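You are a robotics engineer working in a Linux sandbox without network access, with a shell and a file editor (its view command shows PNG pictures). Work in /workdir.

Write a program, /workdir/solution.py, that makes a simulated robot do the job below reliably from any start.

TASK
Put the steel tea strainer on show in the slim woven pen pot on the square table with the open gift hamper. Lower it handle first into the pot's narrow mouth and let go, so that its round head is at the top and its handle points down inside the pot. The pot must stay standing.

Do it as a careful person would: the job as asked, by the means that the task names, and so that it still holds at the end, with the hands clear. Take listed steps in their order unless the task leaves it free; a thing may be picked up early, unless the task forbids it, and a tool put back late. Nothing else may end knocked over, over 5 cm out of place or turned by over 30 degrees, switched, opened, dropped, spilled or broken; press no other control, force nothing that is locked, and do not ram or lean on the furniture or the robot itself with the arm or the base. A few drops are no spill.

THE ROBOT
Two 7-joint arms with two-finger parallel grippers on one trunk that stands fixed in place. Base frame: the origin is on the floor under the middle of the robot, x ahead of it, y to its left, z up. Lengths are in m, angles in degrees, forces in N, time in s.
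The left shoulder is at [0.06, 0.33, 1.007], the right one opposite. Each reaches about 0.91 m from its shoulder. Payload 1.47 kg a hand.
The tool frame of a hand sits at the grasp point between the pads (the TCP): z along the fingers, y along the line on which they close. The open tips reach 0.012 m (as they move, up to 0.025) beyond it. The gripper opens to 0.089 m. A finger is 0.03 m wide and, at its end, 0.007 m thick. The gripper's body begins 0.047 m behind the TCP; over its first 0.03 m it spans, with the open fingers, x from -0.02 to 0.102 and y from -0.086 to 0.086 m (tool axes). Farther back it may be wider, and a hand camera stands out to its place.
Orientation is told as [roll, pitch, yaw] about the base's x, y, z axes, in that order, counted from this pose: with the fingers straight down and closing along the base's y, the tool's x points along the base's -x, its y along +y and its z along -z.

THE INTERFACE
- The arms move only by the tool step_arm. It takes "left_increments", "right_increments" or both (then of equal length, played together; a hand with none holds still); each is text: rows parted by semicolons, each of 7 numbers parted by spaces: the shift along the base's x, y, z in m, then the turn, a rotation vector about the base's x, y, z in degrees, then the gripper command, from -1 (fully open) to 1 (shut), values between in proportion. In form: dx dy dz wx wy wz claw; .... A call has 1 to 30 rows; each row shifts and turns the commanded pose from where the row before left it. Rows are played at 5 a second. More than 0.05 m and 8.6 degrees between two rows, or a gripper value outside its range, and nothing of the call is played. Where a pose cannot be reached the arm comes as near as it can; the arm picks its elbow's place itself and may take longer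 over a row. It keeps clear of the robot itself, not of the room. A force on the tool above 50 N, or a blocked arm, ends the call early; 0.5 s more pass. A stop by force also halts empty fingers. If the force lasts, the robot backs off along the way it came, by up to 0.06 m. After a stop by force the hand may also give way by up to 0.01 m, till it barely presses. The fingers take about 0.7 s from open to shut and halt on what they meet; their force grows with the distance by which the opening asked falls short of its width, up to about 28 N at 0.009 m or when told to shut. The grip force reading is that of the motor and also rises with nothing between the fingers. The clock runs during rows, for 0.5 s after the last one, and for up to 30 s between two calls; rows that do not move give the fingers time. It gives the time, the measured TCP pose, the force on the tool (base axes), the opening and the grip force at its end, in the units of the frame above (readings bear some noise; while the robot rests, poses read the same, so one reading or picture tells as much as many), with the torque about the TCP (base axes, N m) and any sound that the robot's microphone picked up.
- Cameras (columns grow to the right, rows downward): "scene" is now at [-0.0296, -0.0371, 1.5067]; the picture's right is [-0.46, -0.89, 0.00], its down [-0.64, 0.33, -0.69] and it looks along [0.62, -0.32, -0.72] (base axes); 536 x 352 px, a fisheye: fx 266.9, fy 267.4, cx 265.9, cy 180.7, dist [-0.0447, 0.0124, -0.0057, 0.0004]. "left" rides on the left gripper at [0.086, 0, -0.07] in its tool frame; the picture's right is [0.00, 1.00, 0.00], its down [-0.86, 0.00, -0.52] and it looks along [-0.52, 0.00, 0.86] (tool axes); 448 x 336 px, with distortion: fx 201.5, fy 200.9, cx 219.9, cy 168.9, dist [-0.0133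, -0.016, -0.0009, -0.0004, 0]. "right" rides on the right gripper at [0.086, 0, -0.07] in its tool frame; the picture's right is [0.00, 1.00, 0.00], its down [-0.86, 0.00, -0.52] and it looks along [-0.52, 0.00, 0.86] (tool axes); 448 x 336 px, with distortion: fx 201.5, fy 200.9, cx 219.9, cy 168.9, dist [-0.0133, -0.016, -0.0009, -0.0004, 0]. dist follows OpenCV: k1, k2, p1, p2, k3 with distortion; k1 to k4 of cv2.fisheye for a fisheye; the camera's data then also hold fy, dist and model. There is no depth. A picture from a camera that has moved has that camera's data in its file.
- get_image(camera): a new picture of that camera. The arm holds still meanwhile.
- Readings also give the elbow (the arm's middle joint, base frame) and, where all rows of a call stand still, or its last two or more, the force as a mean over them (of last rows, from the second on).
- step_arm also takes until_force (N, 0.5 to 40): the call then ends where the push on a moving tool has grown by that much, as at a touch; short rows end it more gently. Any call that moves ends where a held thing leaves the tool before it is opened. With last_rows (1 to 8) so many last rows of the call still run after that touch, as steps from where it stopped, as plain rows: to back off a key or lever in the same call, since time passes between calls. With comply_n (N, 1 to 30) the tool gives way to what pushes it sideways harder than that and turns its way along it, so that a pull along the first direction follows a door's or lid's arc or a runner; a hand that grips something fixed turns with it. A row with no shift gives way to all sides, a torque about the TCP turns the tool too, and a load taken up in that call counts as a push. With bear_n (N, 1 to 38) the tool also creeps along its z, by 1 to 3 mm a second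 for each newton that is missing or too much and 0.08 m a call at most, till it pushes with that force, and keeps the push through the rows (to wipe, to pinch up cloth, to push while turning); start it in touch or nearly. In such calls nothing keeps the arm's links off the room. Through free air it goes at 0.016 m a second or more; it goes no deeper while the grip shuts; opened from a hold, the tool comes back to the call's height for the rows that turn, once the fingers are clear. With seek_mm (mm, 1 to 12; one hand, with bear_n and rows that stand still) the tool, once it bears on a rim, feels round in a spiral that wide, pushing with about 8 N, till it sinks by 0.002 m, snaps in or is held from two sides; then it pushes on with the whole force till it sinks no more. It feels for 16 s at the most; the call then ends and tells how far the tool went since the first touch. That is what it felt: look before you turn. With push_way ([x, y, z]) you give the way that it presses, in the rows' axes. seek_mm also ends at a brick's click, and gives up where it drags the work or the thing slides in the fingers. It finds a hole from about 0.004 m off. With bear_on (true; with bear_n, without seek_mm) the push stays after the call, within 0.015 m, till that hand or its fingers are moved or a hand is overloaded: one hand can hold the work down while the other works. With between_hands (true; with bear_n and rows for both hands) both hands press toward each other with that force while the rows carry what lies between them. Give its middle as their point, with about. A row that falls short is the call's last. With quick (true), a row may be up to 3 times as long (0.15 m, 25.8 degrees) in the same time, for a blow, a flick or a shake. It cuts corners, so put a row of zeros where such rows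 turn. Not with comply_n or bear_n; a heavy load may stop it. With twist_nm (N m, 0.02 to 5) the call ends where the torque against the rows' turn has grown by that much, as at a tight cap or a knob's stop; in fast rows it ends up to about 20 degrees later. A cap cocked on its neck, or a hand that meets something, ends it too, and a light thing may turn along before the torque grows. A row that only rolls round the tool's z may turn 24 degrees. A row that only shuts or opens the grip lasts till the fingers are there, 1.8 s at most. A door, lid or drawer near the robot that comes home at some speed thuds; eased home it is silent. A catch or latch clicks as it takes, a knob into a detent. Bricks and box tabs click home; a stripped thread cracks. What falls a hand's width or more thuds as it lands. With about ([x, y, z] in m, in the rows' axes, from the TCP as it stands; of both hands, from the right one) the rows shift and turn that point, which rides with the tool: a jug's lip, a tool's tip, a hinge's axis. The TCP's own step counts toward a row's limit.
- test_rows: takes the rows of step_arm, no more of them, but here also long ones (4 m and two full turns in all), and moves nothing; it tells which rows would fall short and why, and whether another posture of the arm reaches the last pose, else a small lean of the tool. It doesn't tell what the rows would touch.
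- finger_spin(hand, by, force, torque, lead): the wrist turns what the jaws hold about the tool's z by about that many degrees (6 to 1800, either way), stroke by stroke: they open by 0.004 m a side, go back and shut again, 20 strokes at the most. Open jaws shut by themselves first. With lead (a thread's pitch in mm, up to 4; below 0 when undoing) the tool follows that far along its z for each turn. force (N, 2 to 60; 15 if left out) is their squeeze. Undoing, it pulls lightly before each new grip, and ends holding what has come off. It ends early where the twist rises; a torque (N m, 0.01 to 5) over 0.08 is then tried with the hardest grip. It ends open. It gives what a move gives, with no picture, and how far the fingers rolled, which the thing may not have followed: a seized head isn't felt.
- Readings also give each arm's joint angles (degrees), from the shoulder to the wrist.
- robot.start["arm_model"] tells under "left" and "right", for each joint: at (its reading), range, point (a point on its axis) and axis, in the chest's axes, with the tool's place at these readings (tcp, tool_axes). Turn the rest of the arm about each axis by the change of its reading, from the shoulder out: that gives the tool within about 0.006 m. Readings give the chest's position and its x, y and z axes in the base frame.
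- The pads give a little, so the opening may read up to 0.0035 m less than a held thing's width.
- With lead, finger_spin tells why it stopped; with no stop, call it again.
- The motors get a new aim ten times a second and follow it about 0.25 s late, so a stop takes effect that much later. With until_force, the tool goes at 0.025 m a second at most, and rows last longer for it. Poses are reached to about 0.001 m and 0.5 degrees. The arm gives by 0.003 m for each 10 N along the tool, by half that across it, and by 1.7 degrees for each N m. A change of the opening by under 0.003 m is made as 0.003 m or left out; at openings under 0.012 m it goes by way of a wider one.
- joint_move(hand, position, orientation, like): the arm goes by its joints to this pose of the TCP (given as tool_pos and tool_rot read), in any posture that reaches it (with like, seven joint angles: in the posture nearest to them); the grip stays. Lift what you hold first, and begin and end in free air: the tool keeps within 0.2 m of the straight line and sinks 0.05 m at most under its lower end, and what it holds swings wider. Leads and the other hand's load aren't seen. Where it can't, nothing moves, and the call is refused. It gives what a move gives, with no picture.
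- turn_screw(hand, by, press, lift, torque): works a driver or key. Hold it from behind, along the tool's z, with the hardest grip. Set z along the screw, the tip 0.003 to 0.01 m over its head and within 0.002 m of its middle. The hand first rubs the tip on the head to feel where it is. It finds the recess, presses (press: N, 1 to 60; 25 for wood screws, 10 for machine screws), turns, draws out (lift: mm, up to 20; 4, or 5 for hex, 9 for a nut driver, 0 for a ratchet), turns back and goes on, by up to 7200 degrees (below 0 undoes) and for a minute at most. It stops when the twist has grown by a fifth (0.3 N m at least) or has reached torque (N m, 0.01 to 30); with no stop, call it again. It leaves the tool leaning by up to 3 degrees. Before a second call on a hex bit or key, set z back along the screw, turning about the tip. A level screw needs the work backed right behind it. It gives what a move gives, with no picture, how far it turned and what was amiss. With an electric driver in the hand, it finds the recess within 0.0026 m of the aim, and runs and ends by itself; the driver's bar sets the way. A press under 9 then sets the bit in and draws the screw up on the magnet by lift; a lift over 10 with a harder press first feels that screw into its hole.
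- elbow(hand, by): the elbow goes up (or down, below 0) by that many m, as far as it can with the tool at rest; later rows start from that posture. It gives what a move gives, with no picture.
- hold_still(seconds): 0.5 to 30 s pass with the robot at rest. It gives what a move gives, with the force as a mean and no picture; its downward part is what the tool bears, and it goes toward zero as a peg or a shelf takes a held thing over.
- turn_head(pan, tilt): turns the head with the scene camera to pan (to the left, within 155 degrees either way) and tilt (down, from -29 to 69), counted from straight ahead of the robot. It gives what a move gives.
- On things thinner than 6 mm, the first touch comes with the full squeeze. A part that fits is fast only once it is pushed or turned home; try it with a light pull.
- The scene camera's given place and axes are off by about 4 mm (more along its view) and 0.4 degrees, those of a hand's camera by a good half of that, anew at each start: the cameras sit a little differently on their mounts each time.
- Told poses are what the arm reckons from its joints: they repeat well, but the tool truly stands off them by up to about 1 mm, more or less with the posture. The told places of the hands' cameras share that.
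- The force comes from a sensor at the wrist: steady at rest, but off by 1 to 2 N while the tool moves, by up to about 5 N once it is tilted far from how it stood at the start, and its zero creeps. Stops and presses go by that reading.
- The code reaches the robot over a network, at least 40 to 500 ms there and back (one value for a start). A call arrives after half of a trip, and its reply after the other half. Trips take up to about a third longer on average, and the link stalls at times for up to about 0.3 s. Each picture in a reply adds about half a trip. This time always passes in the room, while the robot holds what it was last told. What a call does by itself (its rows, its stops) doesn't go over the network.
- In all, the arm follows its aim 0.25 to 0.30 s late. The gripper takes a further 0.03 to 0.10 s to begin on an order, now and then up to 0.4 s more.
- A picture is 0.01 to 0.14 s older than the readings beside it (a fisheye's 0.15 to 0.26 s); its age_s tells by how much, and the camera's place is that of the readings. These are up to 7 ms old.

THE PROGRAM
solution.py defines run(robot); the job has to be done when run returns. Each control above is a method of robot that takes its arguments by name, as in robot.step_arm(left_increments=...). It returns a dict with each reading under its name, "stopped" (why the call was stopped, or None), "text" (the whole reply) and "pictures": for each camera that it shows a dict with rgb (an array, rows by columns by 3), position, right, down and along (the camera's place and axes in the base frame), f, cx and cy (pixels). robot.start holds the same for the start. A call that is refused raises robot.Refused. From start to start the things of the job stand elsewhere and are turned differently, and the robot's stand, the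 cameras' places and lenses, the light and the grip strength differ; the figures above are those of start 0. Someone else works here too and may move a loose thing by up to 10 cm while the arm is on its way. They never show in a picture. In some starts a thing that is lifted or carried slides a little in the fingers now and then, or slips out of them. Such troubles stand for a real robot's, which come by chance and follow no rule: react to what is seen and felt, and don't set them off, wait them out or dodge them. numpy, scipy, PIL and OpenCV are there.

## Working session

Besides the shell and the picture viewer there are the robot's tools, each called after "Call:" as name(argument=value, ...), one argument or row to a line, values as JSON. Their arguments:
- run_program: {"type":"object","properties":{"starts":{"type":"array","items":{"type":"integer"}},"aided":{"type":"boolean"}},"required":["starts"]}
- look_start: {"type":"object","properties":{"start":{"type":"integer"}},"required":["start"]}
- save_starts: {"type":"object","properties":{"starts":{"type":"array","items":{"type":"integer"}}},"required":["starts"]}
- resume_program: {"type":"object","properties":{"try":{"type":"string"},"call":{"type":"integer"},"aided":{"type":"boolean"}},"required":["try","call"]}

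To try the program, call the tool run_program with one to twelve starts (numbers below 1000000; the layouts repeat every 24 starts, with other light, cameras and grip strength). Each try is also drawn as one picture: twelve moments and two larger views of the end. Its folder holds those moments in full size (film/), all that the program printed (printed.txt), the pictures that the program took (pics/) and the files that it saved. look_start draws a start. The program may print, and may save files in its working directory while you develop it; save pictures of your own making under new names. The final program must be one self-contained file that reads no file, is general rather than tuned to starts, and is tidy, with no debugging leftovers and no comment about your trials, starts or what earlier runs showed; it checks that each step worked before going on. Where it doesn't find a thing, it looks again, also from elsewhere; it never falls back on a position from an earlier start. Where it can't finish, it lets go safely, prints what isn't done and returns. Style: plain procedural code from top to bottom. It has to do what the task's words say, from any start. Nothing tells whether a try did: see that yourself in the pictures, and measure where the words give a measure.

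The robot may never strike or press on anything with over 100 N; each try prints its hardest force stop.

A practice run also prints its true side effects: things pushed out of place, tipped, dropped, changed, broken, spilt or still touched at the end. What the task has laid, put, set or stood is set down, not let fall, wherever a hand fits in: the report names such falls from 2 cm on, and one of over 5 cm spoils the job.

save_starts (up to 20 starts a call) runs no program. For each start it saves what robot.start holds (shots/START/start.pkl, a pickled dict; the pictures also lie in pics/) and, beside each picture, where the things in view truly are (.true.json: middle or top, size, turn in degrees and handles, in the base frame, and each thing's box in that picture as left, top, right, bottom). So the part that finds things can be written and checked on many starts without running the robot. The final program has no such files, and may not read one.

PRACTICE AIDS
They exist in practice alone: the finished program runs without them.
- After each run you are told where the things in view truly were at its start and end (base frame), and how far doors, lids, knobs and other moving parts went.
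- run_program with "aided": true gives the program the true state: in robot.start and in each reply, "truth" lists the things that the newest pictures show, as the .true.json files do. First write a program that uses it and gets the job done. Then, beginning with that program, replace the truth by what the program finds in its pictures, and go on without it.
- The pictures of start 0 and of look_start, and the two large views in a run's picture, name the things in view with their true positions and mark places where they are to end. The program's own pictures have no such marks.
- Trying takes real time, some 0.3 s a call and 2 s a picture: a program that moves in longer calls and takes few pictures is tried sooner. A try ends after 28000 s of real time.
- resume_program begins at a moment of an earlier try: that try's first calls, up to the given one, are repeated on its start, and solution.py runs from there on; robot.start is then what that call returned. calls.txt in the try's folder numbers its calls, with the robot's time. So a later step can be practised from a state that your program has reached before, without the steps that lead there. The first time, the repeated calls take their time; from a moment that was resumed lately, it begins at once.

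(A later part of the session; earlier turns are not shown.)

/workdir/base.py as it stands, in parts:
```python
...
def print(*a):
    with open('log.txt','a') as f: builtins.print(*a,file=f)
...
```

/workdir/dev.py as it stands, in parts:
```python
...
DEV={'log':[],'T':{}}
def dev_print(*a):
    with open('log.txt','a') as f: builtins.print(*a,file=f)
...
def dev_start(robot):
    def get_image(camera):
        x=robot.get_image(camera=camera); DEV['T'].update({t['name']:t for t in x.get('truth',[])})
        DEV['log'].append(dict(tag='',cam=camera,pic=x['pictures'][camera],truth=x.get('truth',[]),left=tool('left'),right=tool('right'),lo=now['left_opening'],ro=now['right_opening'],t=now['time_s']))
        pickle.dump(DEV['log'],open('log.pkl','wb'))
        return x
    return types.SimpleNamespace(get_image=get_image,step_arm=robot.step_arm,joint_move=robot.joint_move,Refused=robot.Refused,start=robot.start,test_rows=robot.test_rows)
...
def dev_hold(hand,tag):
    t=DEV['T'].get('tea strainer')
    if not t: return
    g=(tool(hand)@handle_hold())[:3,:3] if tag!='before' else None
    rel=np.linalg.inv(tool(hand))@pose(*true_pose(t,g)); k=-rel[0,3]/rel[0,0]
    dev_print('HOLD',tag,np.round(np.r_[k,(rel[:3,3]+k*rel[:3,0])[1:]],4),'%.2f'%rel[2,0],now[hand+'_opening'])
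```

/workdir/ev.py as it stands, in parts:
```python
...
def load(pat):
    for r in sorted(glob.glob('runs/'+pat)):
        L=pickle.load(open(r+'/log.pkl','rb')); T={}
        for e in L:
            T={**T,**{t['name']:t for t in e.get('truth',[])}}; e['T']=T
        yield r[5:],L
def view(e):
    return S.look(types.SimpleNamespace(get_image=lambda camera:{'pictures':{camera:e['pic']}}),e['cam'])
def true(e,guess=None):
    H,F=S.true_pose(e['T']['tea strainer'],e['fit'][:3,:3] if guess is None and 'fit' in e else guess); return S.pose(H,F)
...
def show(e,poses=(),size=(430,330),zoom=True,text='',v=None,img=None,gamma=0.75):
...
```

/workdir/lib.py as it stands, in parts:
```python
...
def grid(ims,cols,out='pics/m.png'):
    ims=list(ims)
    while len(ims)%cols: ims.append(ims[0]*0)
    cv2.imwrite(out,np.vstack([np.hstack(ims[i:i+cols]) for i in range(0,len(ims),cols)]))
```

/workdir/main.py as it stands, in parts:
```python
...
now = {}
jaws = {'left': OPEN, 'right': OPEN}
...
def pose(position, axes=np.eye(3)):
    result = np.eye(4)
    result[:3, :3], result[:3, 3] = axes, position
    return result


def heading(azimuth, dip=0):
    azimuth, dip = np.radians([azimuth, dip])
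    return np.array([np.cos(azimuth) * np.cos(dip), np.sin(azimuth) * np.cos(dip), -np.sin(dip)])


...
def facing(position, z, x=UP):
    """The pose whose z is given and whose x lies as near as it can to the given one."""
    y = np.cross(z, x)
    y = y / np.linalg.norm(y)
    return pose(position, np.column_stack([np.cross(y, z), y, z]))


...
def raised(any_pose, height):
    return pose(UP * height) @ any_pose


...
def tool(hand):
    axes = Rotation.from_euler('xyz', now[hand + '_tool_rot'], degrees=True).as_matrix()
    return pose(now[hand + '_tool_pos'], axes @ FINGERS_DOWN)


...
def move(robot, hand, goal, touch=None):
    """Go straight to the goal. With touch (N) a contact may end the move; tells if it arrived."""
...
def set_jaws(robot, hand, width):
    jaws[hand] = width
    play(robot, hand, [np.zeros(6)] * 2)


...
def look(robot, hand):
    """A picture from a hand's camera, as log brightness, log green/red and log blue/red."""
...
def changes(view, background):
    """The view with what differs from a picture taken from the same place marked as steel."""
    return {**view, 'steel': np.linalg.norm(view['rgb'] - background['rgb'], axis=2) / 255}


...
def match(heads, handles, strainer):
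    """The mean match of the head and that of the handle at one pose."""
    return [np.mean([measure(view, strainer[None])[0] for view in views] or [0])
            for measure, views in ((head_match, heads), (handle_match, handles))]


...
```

View /workdir/pics/m.png

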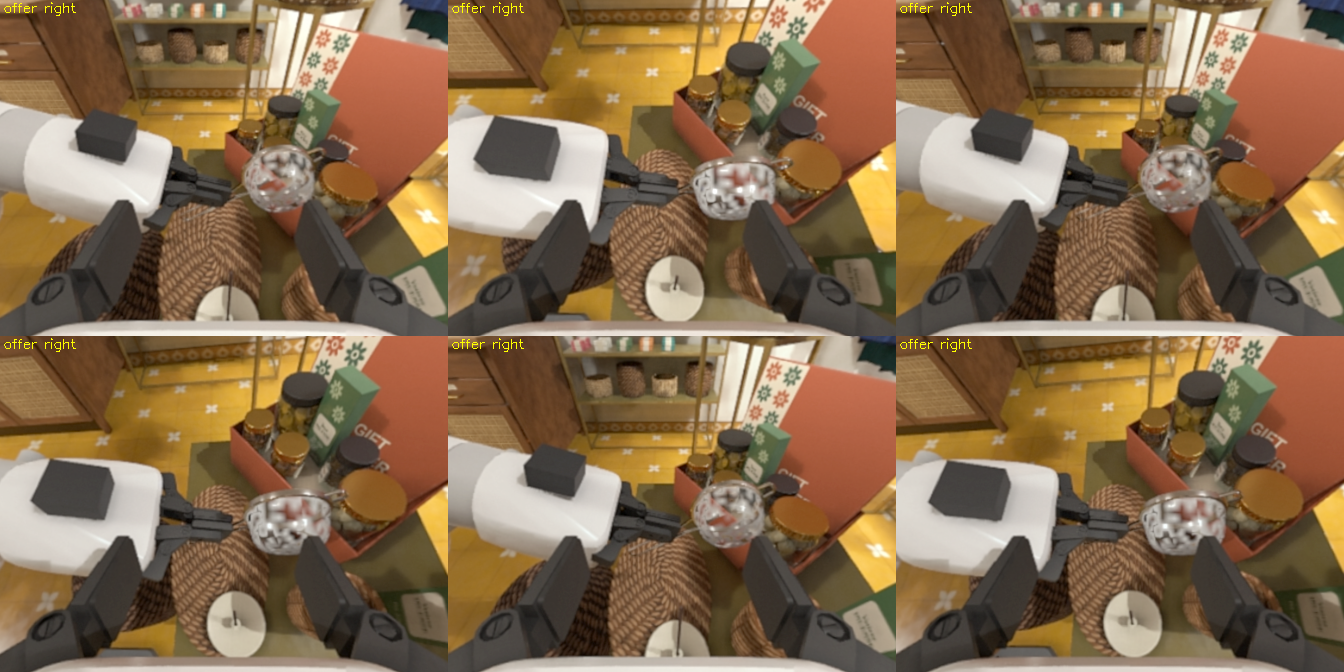

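```bash
cd /workdir && cat base.py | head -70; sed -n 55,72p runs/011_start10/calls.txt | cut -c1-200; echo; sed -n 55,72p runs/011_start21/calls.txt | cut -c1-200; ls runs/005_start1/pics | tail -30
```

```text
import numpy as np, cv2, pickle
from scipy.spatial.transform import Rotation as Rot
R0=np.diag([-1.,1,-1])
def E(*a): return Rot.from_euler('xyz',a,degrees=True).as_matrix()@R0
def pose(r,h):
    return np.array(r[h+'_tool_pos']), E(*r[h+'_tool_rot'])
S={}
import builtins
def print(*a):
    with open('log.txt','a') as f: builtins.print(*a,file=f)
def move(robot,h,p,R,g=-1,pic=True,**kw):
    r=S.get('r',robot.start)
    p0,Ra=pose(r,h)
    w=Rot.from_matrix(R@Ra.T).as_rotvec(degrees=True); d=np.array(p)-p0
    n=int(max(1,np.ceil(np.linalg.norm(d)/0.03),np.ceil(np.linalg.norm(w)/7)))
    row=' '.join('%.5f'%v for v in [*(d/n),*(w/n),g])
    r=robot.step_arm(**{h+'_increments':';'.join([row]*n+['0 0 0 0 0 0 %f'%g])},**kw)
    S['r']=r
    p1,R1=pose(r,h)
    print(h,r['time_s'],r[h+'_tool_pos'],r[h+'_tool_rot'],r[h+'_joint angles'],r['stopped'],'err %.4f %.1f'%(np.linalg.norm(p1-p),np.degrees(Rot.from_matrix(R@R1.T).magnitude())),r[h+'_opening'],r[h+'_force'])
    if pic: robot.get_image(camera=h)
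    return r
def unit(v): v=np.array(v,float); return v/np.linalg.norm(v)
def frame(z,x):
    z=unit(z); y=unit(np.cross(z,x)); return np.c_[np.cross(y,z),y,z]
def dirv(az,el):
    az,el=np.radians([az,el]); return np.array([np.cos(az)*np.cos(el),np.sin(az)*np.cos(el),-np.sin(el)])
def jmove(robot,h,p,R,like):
    r=robot.joint_move(hand=h,position=list(map(float,p)),orientation=list(map(float,Rot.from_matrix(R@R0).as_euler('xyz',degrees=True))),like=like)
    S['r']=r; print('jm',h,r['time_s'],r[h+'_tool_pos'],r[h+'_tool_rot'],r[h+'_joint angles'],r['stopped']); return r
def claw(w): return 1-2*w/0.089
def grip(robot,h,g,n=1):
    r=robot.step_arm(**{h+'_increments':';'.join(['0 0 0 0 0 0 %f'%g]*n)}); S['r']=r
    print('grip',h,r['time_s'],r[h+'_opening'],r[h+'_gripper_force'],r[h+'_force'],r['stopped']); return r
def truth(robot,cam,name='tea strainer'):
    x=robot.get_image(camera=cam)
    for t in x['truth']:
        if t['name']==name: print('   truth',{k:v for k,v in t.items() if k not in('name',)}); return t
    print('   no truth')
55 96.8 s step_arm
56 97.9 s step_arm
57 100.9 s step_arm
58 102.4 s step_arm
59 103.8 s step_arm
60 107.9 s step_arm
61 110.3 s step_arm
62 110.4 s get_image
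63 112.0 s step_arm
64 112.1 s get_image
65 113.4 s step_arm
66 119.0 s step_arm
67 122.1 s step_arm
68 129.0 s step_arm
69 131.3 s step_arm
70 132.9 s step_arm
71 133.0 s get_image
72 134.8 s step_arm

55 94.4 s step_arm
56 97.2 s step_arm
57 98.7 s step_arm
58 100.0 s step_arm
59 104.1 s step_arm
60 108.3 s step_arm
61 108.4 s get_image
62 109.5 s step_arm
63 115.1 s step_arm
64 119.1 s step_arm
65 125.7 s step_arm
66 127.7 s step_arm
67 129.3 s step_arm
68 129.4 s get_image
69 131.2 s step_arm
70 131.3 s get_image
71 132.5 s step_arm
72 138.1 s step_arm
000_left.json
000_left.png
000_right.json
000_right.png
000_scene.json
000_scene.png
002_right.json
002_right.png
004_right.json
004_right.png
007_right.json
007_right.png
009_right.json
009_right.png
011_right.json
011_right.png
014_right.json
014_right.png
016_right.json
016_right.png
018_right.json
018_right.png
022_left.json
022_left.png
025_left.json
025_left.png
027_left.json
027_left.png
029_left.json
029_left.png
```

```bash
cd /workdir && cat > x1.py <<'E'

def run(robot):
    now.update(robot.start); robot=dev_start(robot)
    jaws['left']=0.03
    def tell(tag):
        look(robot,'left'); look(robot,'right')
        t=DEV['T']['tea strainer']; dev_print(tag,{k:t[k] for k in ('centre','yaw','tilt','foot_top_z','handles')},now['left_gripper_force'])
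        dev_hold('left',tag)
    tell('before')
    for w in (0.02,0.012,0):
        set_jaws(robot,'left',w); tell('w%.3f'%w)
    for k in range(6):
        try: move(robot,'left',raised(tool('left'),0.01))
        except Setback as s: dev_print(s)
        tell('up%d'%k)
E
cat main.py dev.py x1.py > solution.py
```

```text
(no output)
```

Call:
resume_program(
  try="011_start10",
  call=57,
  aided=true,
)

```text
start 10: the program ran to its end; ended at 120 s after 29 calls; force stops 0; side effects: strainer is still touched; picture: runs/012_start10/film.png
truly, at the start (base frame, m): tea strainer middle [0.636, 0.07, 0.65], turned -135.0 degrees; woven pen pot middle [0.67, -0.129, 0.683], turned -54.0 degrees; agarbatti stick middle [0.576, -0.053, 0.712], turned -135.0 degrees; incense box middle [0.735, -0.206, 0.737], turned -143.0 degrees; snack jar middle [0.828, 0.125, 0.717], turned -170.0 degrees; snack jar middle [0.814, 0.048, 0.718], turned -162.0 degrees; oval woven mat middle [0.626, 0.035, 0.623], turned -135.0 degrees; incense box middle [0.882, 0.024, 0.756], turned -115.0 degrees; snack jar middle [0.892, 0.091, 0.736], turned -178.0 degrees; incense holder middle [0.57, -0.059, 0.641], turned -135.0 degrees; snack jar middle [0.797, -0.078, 0.726], turned -146.0 degrees; spice jar middle [0.853, -0.032, 0.725], turned -154.0 degrees; hamper insert middle [0.84, 0.012, 0.654], turned -102.0 degrees
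truly, at the end (base frame, m): tea strainer middle [0.66, 0.048, 0.712], turned -162.0 degrees; woven pen pot middle [0.67, -0.129, 0.683], turned -54.0 degrees; oval woven mat middle [0.626, 0.034, 0.623], turned -135.0 degrees; agarbatti stick middle [0.577, -0.053, 0.712], turned -135.0 degrees; snack jar middle [0.814, 0.048, 0.718], turned -162.0 degrees; snack jar middle [0.828, 0.125, 0.717], turned -170.0 degrees; incense holder middle [0.57, -0.059, 0.641], turned -135.0 degrees; hamper insert middle [0.84, 0.012, 0.654], turned -102.0 degrees; snack jar middle [0.797, -0.078, 0.726], turned -146.0 degrees; spice jar middle [0.853, -0.032, 0.725], turned -154.0 degrees; hamper box middle [0.866, 0.007, 0.672], turned -102.0 degrees; incense box middle [0.882, 0.024, 0.756], turned -115.0 degrees; snack jar middle [0.892, 0.091, 0.736], turned -178.0 degrees; display table middle [0.777, -0.032, 0.31], turned -135.0 degrees; incense box middle [0.735, -0.206, 0.737], turned -143.0 degrees; hamper lid middle [0.955, -0.012, 0.763], turned -102.0 degrees
```

```bash
cd /workdir && cat runs/012_start10/log.txt | cut -c1-200; cat > t.py <<'E'
from ev import *
ims=[]
for n,L in load('012_start10'):
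    for i in (0,2,4,6,8,12): ims.append(show(L[i],[],size=(448,336)))
grid(ims,3)
E
python t.py
```

```text
before {'centre': [0.66, 0.048, 0.65], 'yaw': -134.0, 'tilt': 3, 'foot_top_z': [0.625, 0.675], 'handles': [[0.687, 0.078, 0.64]]} 0.0
HOLD before [ 0.0617 -0.0054  0.0171] 0.12 0.0296
  l 102.5 [0.6635, 0.0658, 0.6612] [-4, 69, 19, 101, -36, -30, 80] 0.0196 [0.5, 0.2, -0.1] 
w0.020 {'centre': [0.662, 0.046, 0.65], 'yaw': -138.0, 'tilt': 3, 'foot_top_z': [0.623, 0.678], 'handles': [[0.692, 0.073, 0.642]]} 0.1
HOLD w0.020 [ 0.0616 -0.0025  0.0198] 0.16 0.0196
  l 104.9 [0.6632, 0.0658, 0.6614] [-4, 69, 19, 101, -36, -30, 80] 0.0124 [0.5, 0.0, 0.0] 
w0.012 {'centre': [0.66, 0.048, 0.652], 'yaw': -157.0, 'tilt': 7, 'foot_top_z': [0.62, 0.684], 'handles': [[0.697, 0.065, 0.644]]} 0.3
HOLD w0.012 [0.0623 0.0003 0.0202] 0.37 0.0124
  l 111.1 [0.6634, 0.0658, 0.6624] [-4, 69, 19, 101, -36, -31, 80] 0.0032 [0.7, -0.3, 2.7] 
w0.000 {'centre': [0.66, 0.049, 0.653], 'yaw': -162.0, 'tilt': 36, 'foot_top_z': [0.611, 0.696], 'handles': [[0.696, 0.066, 0.644]]} 11.8
HOLD w0.000 [ 0.0617 -0.0012  0.0193] 0.39 0.0032
  l 112.5 [0.6625, 0.0662, 0.6713] [-4, 67, 19, 103, -36, -30, 80] 0.0027 [0.5, 0.0, -0.1] 
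up0 {'centre': [0.659, 0.049, 0.662], 'yaw': -162.0, 'tilt': 36, 'foot_top_z': [0.619, 0.705], 'handles': [[0.695, 0.067, 0.652]]} 11.4
HOLD up0 [ 0.062  -0.0011  0.0196] 0.38 0.0027
  l 113.9 [0.6635, 0.0655, 0.6813] [-4, 65, 20, 104, -36, -30, 81] 0.0027 [0.7, 0.2, -0.6] 
up1 {'centre': [0.66, 0.048, 0.672], 'yaw': -162.0, 'tilt': 36, 'foot_top_z': [0.629, 0.715], 'handles': [[0.696, 0.066, 0.662]]} 11.6
HOLD up1 [ 0.0623 -0.001   0.0198] 0.38 0.0027
  l 115.3 [0.6633, 0.0656, 0.6913] [-5, 64, 20, 105, -36, -29, 81] 0.0027 [0.4, 0.0, -0.6] 
up2 {'centre': [0.66, 0.048, 0.682], 'yaw': -162.0, 'tilt': 36, 'foot_top_z': [0.639, 0.725], 'handles': [[0.696, 0.066, 0.672]]} 11.9
HOLD up2 [ 0.0622 -0.0008  0.02  ] 0.38 0.0027
  l 116.7 [0.6628, 0.0658, 0.7012] [-5, 62, 20, 106, -36, -29, 81] 0.0027 [0.6, 0.1, -0.5] 
up3 {'centre': [0.66, 0.048, 0.692], 'yaw': -162.0, 'tilt': 36, 'foot_top_z': [0.649, 0.735], 'handles': [[0.695, 0.066, 0.682]]} 11.8
HOLD up3 [ 0.0619 -0.0005  0.0202] 0.38 0.0027
  l 118.1 [0.6627, 0.0659, 0.7114] [-6, 60, 21, 107, -36, -28, 81] 0.0027 [0.4, -0.1, -0.6] 
up4 {'centre': [0.66, 0.048, 0.702], 'yaw': -162.0, 'tilt': 36, 'foot_top_z': [0.659, 0.746], 'handles': [[0.695, 0.066, 0.692]]} 11.4
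HOLD up4 [ 0.062  -0.0006  0.0205] 0.39 0.0027
  l 119.4 [0.6628, 0.0657, 0.7213] [-6, 59, 22, 108, -36, -28, 82] 0.0027 [0.5, 0.0, -0.3] 
up5 {'centre': [0.66, 0.048, 0.712], 'yaw': -162.0, 'tilt': 36, 'foot_top_z': [0.669, 0.755], 'handles': [[0.696, 0.066, 0.702]]} 11.7
HOLD up5 [ 0.0619 -0.0006  0.0202] 0.38 0.0027
```

View /workdir/pics/m.png

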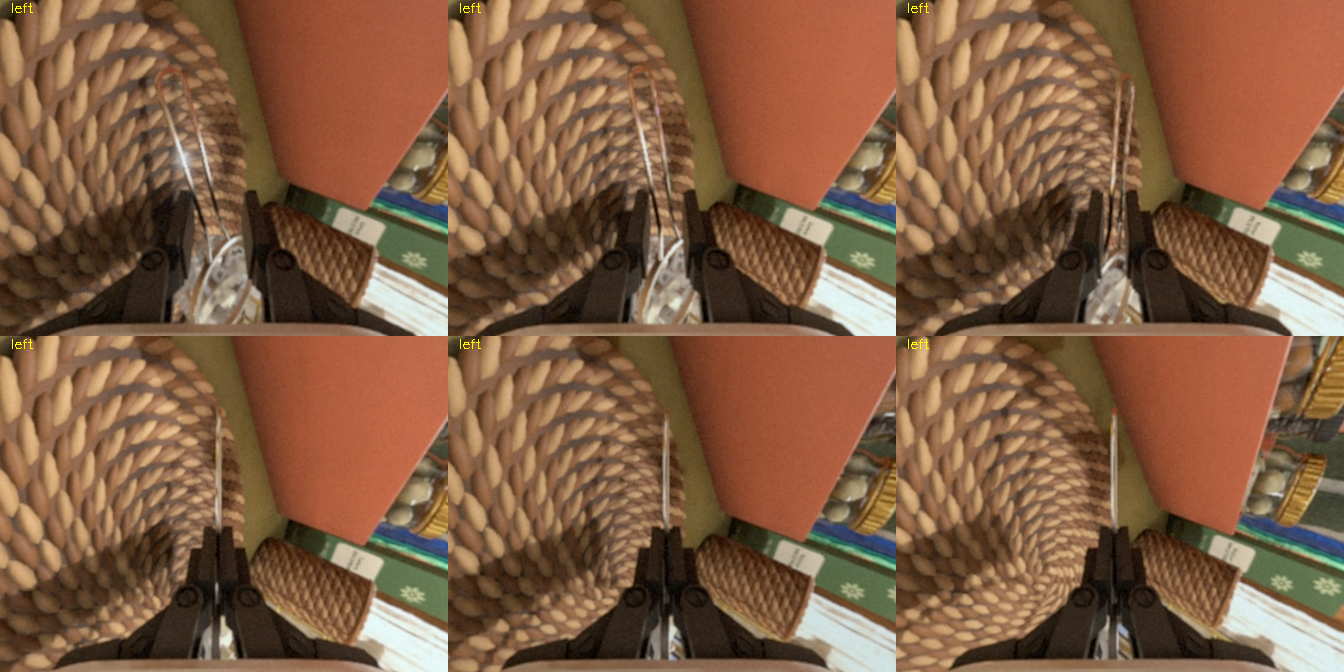

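```bash
cd /workdir && cat > x1.py <<'E'

def run(robot):
    now.update(robot.start); robot=dev_start(robot)
    jaws['left']=0.0
    def tell(tag):
        look(robot,'left')
        t=DEV['T']['tea strainer']; dev_print(tag,{k:t[k] for k in ('centre','yaw','tilt','foot_top_z','handles')},now['left_gripper_force'])
        dev_hold('left',tag)
    tell('closed')
    for k in range(3):
        try: move(robot,'left',raised(tool('left'),0.06))
        except Setback as s: dev_print(s)
        tell('up%d'%k)
E
cat main.py dev.py x1.py > solution.py
```

```text
(no output)
```

Call:
resume_program(
  try="011_start10",
  call=58,
  aided=true,
)

```text
start 10: the program ran to its end; ended at 107 s after 7 calls; force stops 0; side effects: strainer is still touched; picture: runs/013_start10/film.png
truly, at the start (base frame, m): tea strainer middle [0.636, 0.07, 0.65], turned -135.0 degrees; woven pen pot middle [0.67, -0.129, 0.683], turned -54.0 degrees; agarbatti stick middle [0.576, -0.053, 0.712], turned -135.0 degrees; incense box middle [0.735, -0.206, 0.737], turned -143.0 degrees; snack jar middle [0.828, 0.125, 0.717], turned -170.0 degrees; snack jar middle [0.814, 0.048, 0.718], turned -162.0 degrees; oval woven mat middle [0.626, 0.035, 0.623], turned -135.0 degrees; incense box middle [0.882, 0.024, 0.756], turned -115.0 degrees; snack jar middle [0.892, 0.091, 0.736], turned -178.0 degrees; incense holder middle [0.57, -0.059, 0.641], turned -135.0 degrees; snack jar middle [0.797, -0.078, 0.726], turned -146.0 degrees; spice jar middle [0.853, -0.032, 0.725], turned -154.0 degrees; hamper insert middle [0.84, 0.012, 0.654], turned -102.0 degrees
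truly, at the end (base frame, m): tea strainer middle [0.659, 0.049, 0.833], turned -161.0 degrees; woven pen pot middle [0.67, -0.129, 0.683], turned -54.0 degrees; snack jar middle [0.814, 0.048, 0.718], turned -162.0 degrees; agarbatti stick middle [0.577, -0.053, 0.712], turned -135.0 degrees; snack jar middle [0.828, 0.125, 0.717], turned -170.0 degrees; oval woven mat middle [0.627, 0.034, 0.623], turned -135.0 degrees; snack jar middle [0.797, -0.078, 0.726], turned -146.0 degrees; incense box middle [0.882, 0.024, 0.756], turned -115.0 degrees; spice jar middle [0.853, -0.032, 0.725], turned -154.0 degrees; snack jar middle [0.892, 0.091, 0.736], turned -178.0 degrees; incense holder middle [0.57, -0.059, 0.641], turned -135.0 degrees; hamper insert middle [0.84, 0.012, 0.654], turned -102.0 degrees; hamper box middle [0.866, 0.007, 0.672], turned -102.0 degrees; incense box middle [0.735, -0.206, 0.737], turned -143.0 degrees; hamper lid middle [0.955, -0.012, 0.763], turned -102.0 degrees; display table middle [0.777, -0.032, 0.31], turned -135.0 degrees
```

Call:
resume_program(
  try="011_start21",
  call=57,
  aided=true,
)

```text
start 21: the program ran to its end; ended at 103 s after 7 calls; force stops 0; side effects: strainer is still touched; picture: runs/014_start21/film.png
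truly, at the start (base frame, m): tea strainer middle [0.605, 0.314, 0.65], turned -135.0 degrees; woven pen pot middle [0.604, 0.076, 0.683], turned -141.0 degrees; agarbatti stick middle [0.546, 0.191, 0.712], turned -135.0 degrees; incense box middle [0.704, 0.038, 0.737], turned -143.0 degrees; oval woven mat middle [0.595, 0.279, 0.623], turned -135.0 degrees; snack jar middle [0.783, 0.292, 0.718], turned -162.0 degrees; snack jar middle [0.798, 0.369, 0.717], turned -170.0 degrees; incense holder middle [0.539, 0.185, 0.641], turned -135.0 degrees; snack jar middle [0.767, 0.166, 0.726], turned -146.0 degrees; incense box middle [0.852, 0.268, 0.756], turned -115.0 degrees; snack jar middle [0.862, 0.335, 0.736], turned -178.0 degrees; spice jar middle [0.823, 0.212, 0.725], turned -154.0 degrees
truly, at the end (base frame, m): tea strainer middle [0.665, 0.269, 0.801], turned -87.0 degrees; woven pen pot middle [0.604, 0.076, 0.683], turned -141.0 degrees; agarbatti stick middle [0.546, 0.191, 0.712], turned -135.0 degrees; snack jar middle [0.783, 0.292, 0.718], turned -162.0 degrees; snack jar middle [0.798, 0.369, 0.717], turned -170.0 degrees; oval woven mat middle [0.595, 0.279, 0.623], turned -135.0 degrees; snack jar middle [0.767, 0.166, 0.726], turned -146.0 degrees; incense box middle [0.852, 0.268, 0.756], turned -115.0 degrees; spice jar middle [0.823, 0.212, 0.725], turned -154.0 degrees; snack jar middle [0.862, 0.335, 0.736], turned -178.0 degrees; incense holder middle [0.54, 0.185, 0.641], turned -135.0 degrees; hamper insert middle [0.809, 0.256, 0.654], turned -102.0 degrees; hamper box middle [0.836, 0.25, 0.672], turned -102.0 degrees; incense box middle [0.704, 0.038, 0.737], turned -143.0 degrees; hamper lid middle [0.924, 0.232, 0.763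], turned -102.0 degrees; display table middle [0.747, 0.212, 0.31], turned -135.0 degrees
```

```bash
cd /workdir && cat runs/013*/log.txt runs/014*/log.txt | cut -c1-200
```

```text
closed {'centre': [0.659, 0.049, 0.653], 'yaw': -161.0, 'tilt': 37, 'foot_top_z': [0.611, 0.696], 'handles': [[0.694, 0.067, 0.644]]} 24.1
HOLD closed [ 0.0624 -0.0009  0.018 ] 0.37 0.0032
  l 104.0 [0.6631, 0.0654, 0.7216] [-6, 59, 22, 108, -36, -27, 82] 0.0032 [0.5, -0.2, -0.6] 
up0 {'centre': [0.658, 0.049, 0.713], 'yaw': -161.0, 'tilt': 37, 'foot_top_z': [0.671, 0.756], 'handles': [[0.694, 0.067, 0.704]]} 25.3
HOLD up0 [ 0.0625 -0.0016  0.0177] 0.37 0.0032
  l 105.6 [0.6632, 0.0658, 0.7816] [-11, 50, 27, 113, -38, -22, 84] 0.0032 [0.5, 0.0, -0.5] 
up1 {'centre': [0.659, 0.049, 0.773], 'yaw': -161.0, 'tilt': 37, 'foot_top_z': [0.731, 0.816], 'handles': [[0.694, 0.067, 0.764]]} 25.0
HOLD up1 [ 0.0621 -0.001   0.0183] 0.37 0.0032
  l 107.2 [0.6633, 0.0658, 0.8414] [-18, 44, 36, 116, -40, -15, 87] 0.0032 [0.4, 0.1, -0.4] 
up2 {'centre': [0.659, 0.049, 0.833], 'yaw': -161.0, 'tilt': 37, 'foot_top_z': [0.791, 0.876], 'handles': [[0.694, 0.067, 0.824]]} 24.6
HOLD up2 [ 0.0622 -0.0009  0.0181] 0.37 0.0032
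closed {'centre': [0.625, 0.285, 0.654], 'yaw': -160.0, 'tilt': 38, 'foot_top_z': [0.614, 0.695], 'handles': [[0.661, 0.304, 0.646]]} 22.6
HOLD closed [ 0.0662 -0.0008  0.0176] 0.32 0.0033
  l 100.2 [0.6324, 0.3042, 0.7209] [-40, 47, 38, 115, 88, 18, -59] 0.003 [0.2, 0.1, -0.2] 
up0 {'centre': [0.633, 0.277, 0.704], 'yaw': -139.0, 'tilt': 44, 'foot_top_z': [0.641, 0.767], 'handles': [[0.659, 0.308, 0.708]]} 23.2
HOLD up0 [ 0.0647 -0.0002  0.0235] -0.16 0.003
  l 101.7 [0.6323, 0.3038, 0.7806] [-41, 36, 38, 119, 81, 21, -46] 0.003 [0.0, 0.1, 0.0] 
up1 {'centre': [0.662, 0.269, 0.742], 'yaw': -92.0, 'tilt': 52, 'foot_top_z': [0.65, 0.833], 'handles': [[0.659, 0.303, 0.765]]} 23.0
HOLD up1 [ 0.0495 -0.0004  0.0571] -0.87 0.003
  l 103.2 [0.6323, 0.3038, 0.8411] [-41, 26, 38, 122, 76, 26, -35] 0.003 [0.1, 0.2, 0.0] 
up2 {'centre': [0.665, 0.269, 0.801], 'yaw': -87.0, 'tilt': 53, 'foot_top_z': [0.709, 0.893], 'handles': [[0.659, 0.303, 0.825]]} 23.4
HOLD up2 [ 0.0447 -0.0002  0.0638] -0.90 0.003
```

```bash
cd /workdir && cat > x1.py <<'E'

def run(robot):
    now.update(robot.start); robot=dev_start(robot)
    jaws['left']=0.03
    def tell(tag):
        look(robot,'left')
        t=DEV['T']['tea strainer']; dev_print(tag,{k:t[k] for k in ('centre','yaw','tilt','foot_top_z','handles')},now['left_gripper_force'])
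        dev_hold('left',tag)
    tell('before')
    move(robot,'left',pose(0.009*heading(-45)-0.006*heading(45))@tool('left'),touch=4)
    tell('before')
    set_jaws(robot,'left',0); tell('closed')
    for k in range(3):
        try: move(robot,'left',raised(tool('left'),0.06))
        except Setback as s: dev_print(s)
        tell('up%d'%k)
E
cat main.py dev.py x1.py > solution.py
```

```text
(no output)
```

Call:
resume_program(
  try="011_start21",
  call=56,
  aided=true,
)

```text
start 21: the program ran to its end; ended at 105 s after 11 calls; force stops 0; side effects: strainer is still touched; picture: runs/015_start21/film.png
truly, at the start (base frame, m): tea strainer middle [0.605, 0.314, 0.65], turned -135.0 degrees; woven pen pot middle [0.604, 0.076, 0.683], turned -141.0 degrees; agarbatti stick middle [0.546, 0.191, 0.712], turned -135.0 degrees; incense box middle [0.704, 0.038, 0.737], turned -143.0 degrees; oval woven mat middle [0.595, 0.279, 0.623], turned -135.0 degrees; snack jar middle [0.783, 0.292, 0.718], turned -162.0 degrees; snack jar middle [0.798, 0.369, 0.717], turned -170.0 degrees; incense holder middle [0.539, 0.185, 0.641], turned -135.0 degrees; snack jar middle [0.767, 0.166, 0.726], turned -146.0 degrees; incense box middle [0.852, 0.268, 0.756], turned -115.0 degrees; snack jar middle [0.862, 0.335, 0.736], turned -178.0 degrees; spice jar middle [0.823, 0.212, 0.725], turned -154.0 degrees
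truly, at the end (base frame, m): tea strainer middle [0.636, 0.27, 0.826], turned -135.0 degrees; woven pen pot middle [0.604, 0.076, 0.683], turned -141.0 degrees; agarbatti stick middle [0.546, 0.191, 0.712], turned -135.0 degrees; snack jar middle [0.783, 0.292, 0.718], turned -162.0 degrees; snack jar middle [0.767, 0.166, 0.726], turned -146.0 degrees; snack jar middle [0.798, 0.369, 0.717], turned -170.0 degrees; oval woven mat middle [0.595, 0.279, 0.623], turned -135.0 degrees; incense box middle [0.852, 0.268, 0.756], turned -115.0 degrees; spice jar middle [0.823, 0.212, 0.725], turned -154.0 degrees; snack jar middle [0.862, 0.335, 0.736], turned -178.0 degrees; incense holder middle [0.54, 0.185, 0.641], turned -135.0 degrees; hamper insert middle [0.809, 0.256, 0.654], turned -102.0 degrees; hamper box middle [0.836, 0.25, 0.672], turned -102.0 degrees; incense box middle [0.704, 0.038, 0.737], turned -143.0 degrees; hamper lid middle [0.924, 0.232, 0.763], turned -102.0 degrees; display table middle [0.747, 0.212, 0.31], turned -135.0 degrees
```

```bash
cd /workdir && cat runs/015*/log.txt | cut -c1-200
```

```text
before {'centre': [0.625, 0.287, 0.65], 'yaw': -139.0, 'tilt': 3, 'foot_top_z': [0.623, 0.678], 'handles': [[0.655, 0.313, 0.642]]} 0.0
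HOLD before [ 0.0642 -0.0067  0.0156] 0.17 0.0296
  l 99.0 [0.635, 0.293, 0.6607] [-38, 58, 37, 108, 94, 15, -70] 0.0296 [-0.3, -0.1, 0.1] 
before {'centre': [0.627, 0.283, 0.65], 'yaw': -146.0, 'tilt': 3, 'foot_top_z': [0.623, 0.678], 'handles': [[0.66, 0.306, 0.642]]} 0.0
HOLD before [ 0.0595 -0.0081  0.0116] 0.24 0.0296
  l 100.5 [0.6351, 0.2933, 0.6608] [-38, 58, 37, 108, 93, 15, -69] 0.0033 [0.1, 0.2, 0.8] 
closed {'centre': [0.63, 0.278, 0.654], 'yaw': -161.0, 'tilt': 38, 'foot_top_z': [0.613, 0.696], 'handles': [[0.666, 0.297, 0.645]]} 22.9
HOLD closed [ 0.0614 -0.0006  0.0154] 0.34 0.0033
  l 102.1 [0.6344, 0.2937, 0.7211] [-39, 47, 38, 114, 89, 16, -60] 0.003 [0.0, 0.0, -0.2] 
up0 {'centre': [0.634, 0.272, 0.707], 'yaw': -137.0, 'tilt': 44, 'foot_top_z': [0.642, 0.773], 'handles': [[0.66, 0.304, 0.713]]} 23.0
HOLD up0 [ 0.0617 -0.001   0.0179] -0.20 0.003
  l 103.6 [0.6342, 0.2934, 0.781] [-40, 37, 39, 119, 84, 19, -48] 0.003 [-0.1, 0.1, -0.1] 
up1 {'centre': [0.634, 0.272, 0.767], 'yaw': -137.0, 'tilt': 44, 'foot_top_z': [0.702, 0.832], 'handles': [[0.66, 0.304, 0.773]]} 22.9
HOLD up1 [0.0612 0.0014 0.0208] -0.02 0.003
  l 105.2 [0.6344, 0.2936, 0.8409] [-40, 26, 39, 122, 77, 24, -36] 0.003 [-0.1, -0.2, -0.1] 
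up2 {'centre': [0.636, 0.27, 0.826], 'yaw': -135.0, 'tilt': 45, 'foot_top_z': [0.758, 0.894], 'handles': [[0.659, 0.303, 0.833]]} 23.4
HOLD up2 [0.0615 0.0027 0.0227] -0.07 0.003
```

```bash
cd /workdir && cat main.py dev.py > solution.py && cat > t.py <<'E'
from ev import *
ims=[]
for n,L in load('011_start11'):
    first=None
    for i,e in enumerate(L):
        if e['tag'].startswith('pot close') and e['cam']=='left': first=e
        if e['tag']=='hold' and e['cam']=='left' and len(ims)<12:
            v=view(e); c=S.changes(v,view(first))
            ims.append(show(e,[e['fit'],true(e)],size=(220,420)))
            d=np.uint8(np.clip(c['steel']*600,0,255)); ims.append(show(e,[e['fit'],true(e)][:1],size=(220,420),img=cv2.cvtColor(d,cv2.COLOR_GRAY2BGR)))
grid(ims,6)
E
python t.py
```

```text
(no output)
```

View /workdir/pics/m.png

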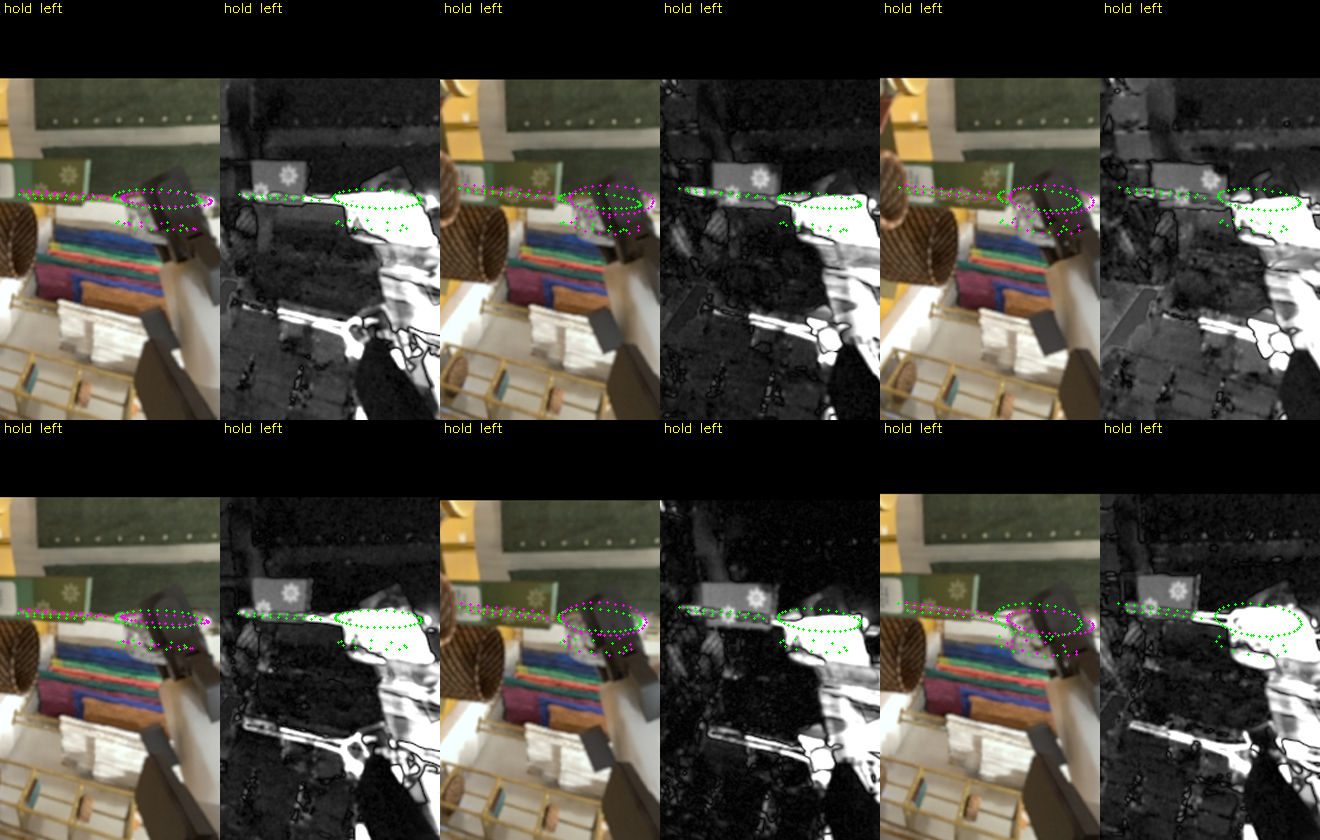

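```bash
cd /workdir && cat > x1.py <<'E'

def run(robot):
    now.update(robot.start); robot=dev_start(robot)
    jaws['left']=0.03
    p=tool('left')[:3,3]-0.022*heading(-45); p[2]=0.68
    move(robot,'left',pose(p-tool('left')[:3,3])@tool('left'))
    for w in (0.03,0.045):
        set_jaws(robot,'left',w)
        for dip in (40,35,30,25,20):
            T=facing(p,heading(-45,dip),heading(45,14))
            move(robot,'left',raised(T,0.005))
            move(robot,'left',raised(T,-0.035),touch=2.5)
            dev_print('TOUCH',w,dip,'%.4f'%(tool('left')[2,3]-0.626),now['left_torque'],now['left_force'])
            move(robot,'left',raised(T,0.005),touch=20)
E
cat main.py dev.py x1.py > solution.py
```

```text
(no output)
```

Call:
resume_program(
  try="011_start21",
  call=55,
  aided=true,
)

```text
start 21: the program ran to its end; ended at 159 s after 33 calls; force stops 0; side effects: none; picture: runs/016_start21/film.png
truly, at the start (base frame, m): tea strainer middle [0.605, 0.314, 0.65], turned -135.0 degrees; woven pen pot middle [0.604, 0.076, 0.683], turned -141.0 degrees; agarbatti stick middle [0.546, 0.191, 0.712], turned -135.0 degrees; incense box middle [0.704, 0.038, 0.737], turned -143.0 degrees; oval woven mat middle [0.595, 0.279, 0.623], turned -135.0 degrees; snack jar middle [0.783, 0.292, 0.718], turned -162.0 degrees; snack jar middle [0.798, 0.369, 0.717], turned -170.0 degrees; incense holder middle [0.539, 0.185, 0.641], turned -135.0 degrees; snack jar middle [0.767, 0.166, 0.726], turned -146.0 degrees; incense box middle [0.852, 0.268, 0.756], turned -115.0 degrees; snack jar middle [0.862, 0.335, 0.736], turned -178.0 degrees; spice jar middle [0.823, 0.212, 0.725], turned -154.0 degrees
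truly, at the end (base frame, m): tea strainer middle [0.625, 0.288, 0.65], turned -134.0 degrees; woven pen pot middle [0.604, 0.076, 0.683], turned -141.0 degrees; oval woven mat middle [0.598, 0.277, 0.623], turned -136.0 degrees; agarbatti stick middle [0.547, 0.191, 0.712], turned -136.0 degrees; incense holder middle [0.541, 0.184, 0.641], turned -136.0 degrees; snack jar middle [0.783, 0.292, 0.718], turned -162.0 degrees; snack jar middle [0.798, 0.369, 0.717], turned -170.0 degrees; hamper insert middle [0.809, 0.256, 0.654], turned -102.0 degrees; snack jar middle [0.767, 0.166, 0.726], turned -146.0 degrees; display table middle [0.747, 0.212, 0.31], turned -135.0 degrees; hamper box middle [0.836, 0.25, 0.672], turned -102.0 degrees; spice jar middle [0.823, 0.212, 0.725], turned -154.0 degrees; snack jar middle [0.862, 0.335, 0.736], turned -178.0 degrees; incense box middle [0.852, 0.268, 0.756], turned -115.0 degrees; incense box middle [0.704, 0.038, 0.737], turned -143.0 degrees; hamper lid middle [0.924, 0.232, 0.763], turned -102.0 degrees
```

```bash
cd /workdir && grep TOUCH runs/016*/log.txt | cut -c1-200
```

```text
TOUCH 0.03 40 0.0340 [0.02, 0.02, -0.01] [0.0, 0.1, 0.7]
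TOUCH 0.03 35 0.0338 [0.03, 0.0, 0.03] [-0.2, 0.0, 0.8]
TOUCH 0.03 30 0.0334 [-0.01, 0.0, -0.01] [0.2, 0.1, 0.6]
TOUCH 0.03 25 0.0334 [0.04, 0.0, 0.05] [0.1, -0.2, 0.8]
TOUCH 0.03 20 0.0332 [0.04, 0.04, 0.0] [0.0, 0.1, 1.0]
TOUCH 0.045 40 0.0386 [0.04, -0.01, 0.02] [-0.2, 0.2, 0.7]
TOUCH 0.045 35 0.0390 [0.05, 0.0, 0.03] [-0.4, 0.0, 0.8]
TOUCH 0.045 30 0.0391 [0.04, 0.03, 0.01] [-0.2, 0.1, 1.0]
TOUCH 0.045 25 0.0396 [0.04, 0.05, -0.04] [0.2, 0.4, 1.3]
TOUCH 0.045 20 0.0395 [0.04, 0.03, 0.0] [0.2, 0.1, 0.9]
```

```bash
cd /workdir && cat > t.py <<'E'
import cv2,numpy as np
from lib import grid
grid([cv2.resize(cv2.imread('runs/005_start1/pics/%s_left.png'%n),None,fx=1.5,fy=1.5,interpolation=cv2.INTER_CUBIC) for n in ('022','025','027','029')],2)
E
python t.py; ls runs/016*/film
```

```text
00_0s.png
01_13s.png
02_35s.png
03_53s.png
04_65s.png
05_85s.png
06_90s.png
07_101s.png
08_114s.png
09_126s.png
10_142s.png
11_159s.png
```

View /workdir/pics/m.png

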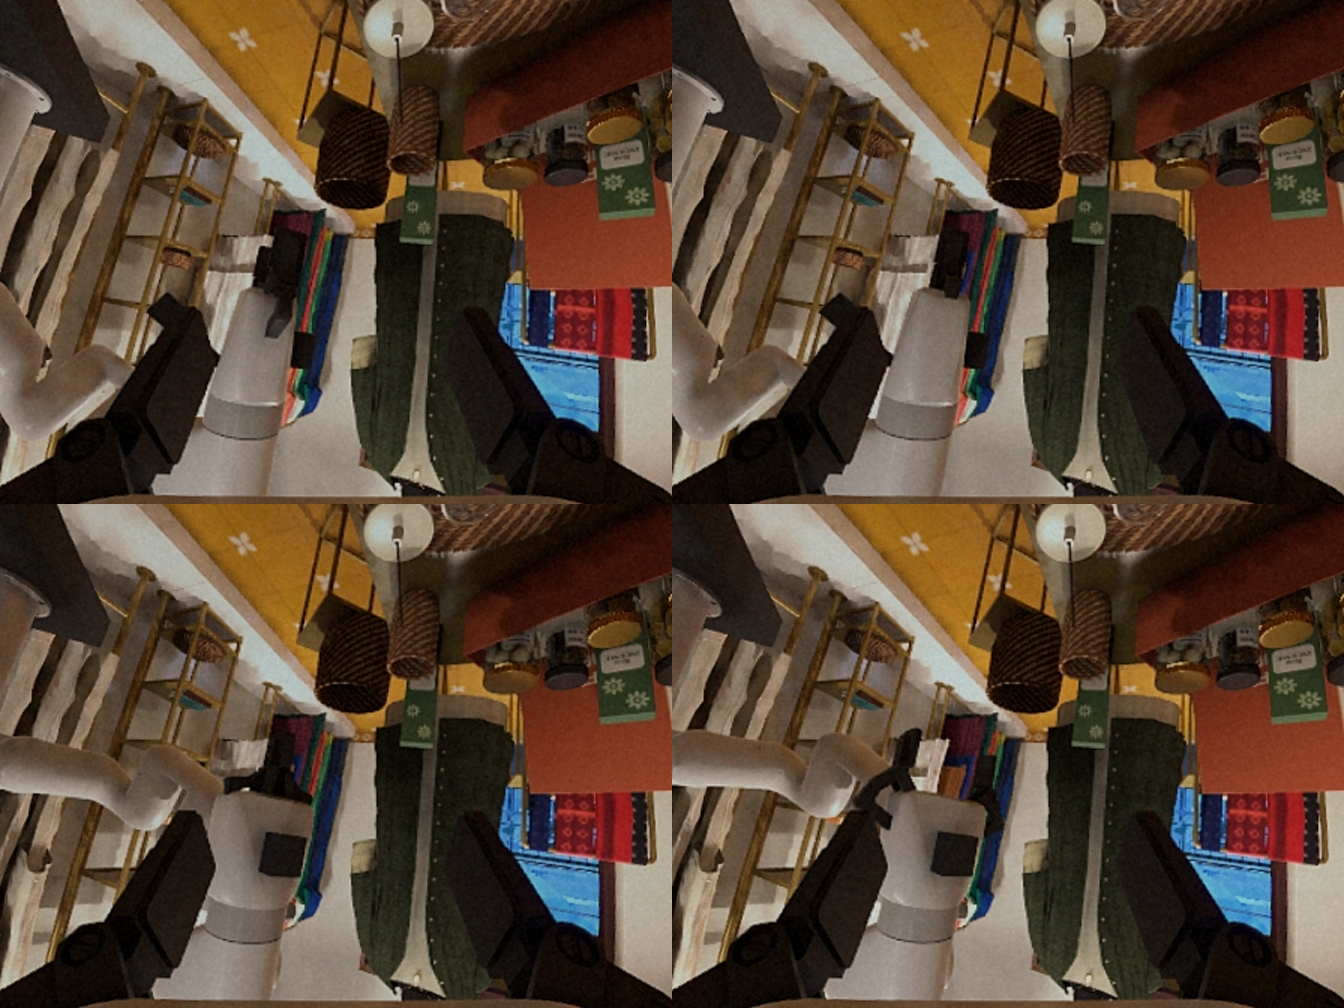

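```bash
cd /workdir && cat main.py dev.py > solution.py && cat > t.py <<'E'
from ev import *
ims=[]
for n,L in load('011_start*'):
    es=[e for e in L if e['tag']=='offer']
    e=es[0]; v=view(e); T=true(e)
    print(n,[np.round(S.match([view(x)],[view(x)],true(x)),2) for x in es[:3]])
    ims.append(show(e,[T],size=(330,420),text=n) if n[-2:] in('10','21') else show(e,[e['fit']],size=(330,420),text=n))
grid(ims,4)
E
python t.py
```

```text
011_start1 [array([ 0.58, -0.28]), array([ 0.21, -0.41]), array([0.1 , 0.07])]
011_start10 [array([ 0.74, -0.7 ]), array([0.62, 0.04]), array([ 0.75, -0.43])]
011_start11 [array([ 0.47, -0.27]), array([ 0.41, -0.25]), array([0.15, 0.49])]
011_start14 [array([ 0.63, -0.31]), array([ 0.61, -0.05]), array([ 0.32, -0.16])]
011_start19 [array([ 0.58, -0.12]), array([ 0.64, -0.07]), array([0.41, 0.51])]
011_start21 [array([ 0.4 , -0.39]), array([ 0.38, -0.26]), array([0.54, 0.15])]
011_start22 [array([0.47, 0.43]), array([ 0.25, -0.44]), array([0.22, 0.15])]
011_start8 [array([0.61, 0.08]), array([0.46, 0.1 ]), array([0.28, 0.09])]
```

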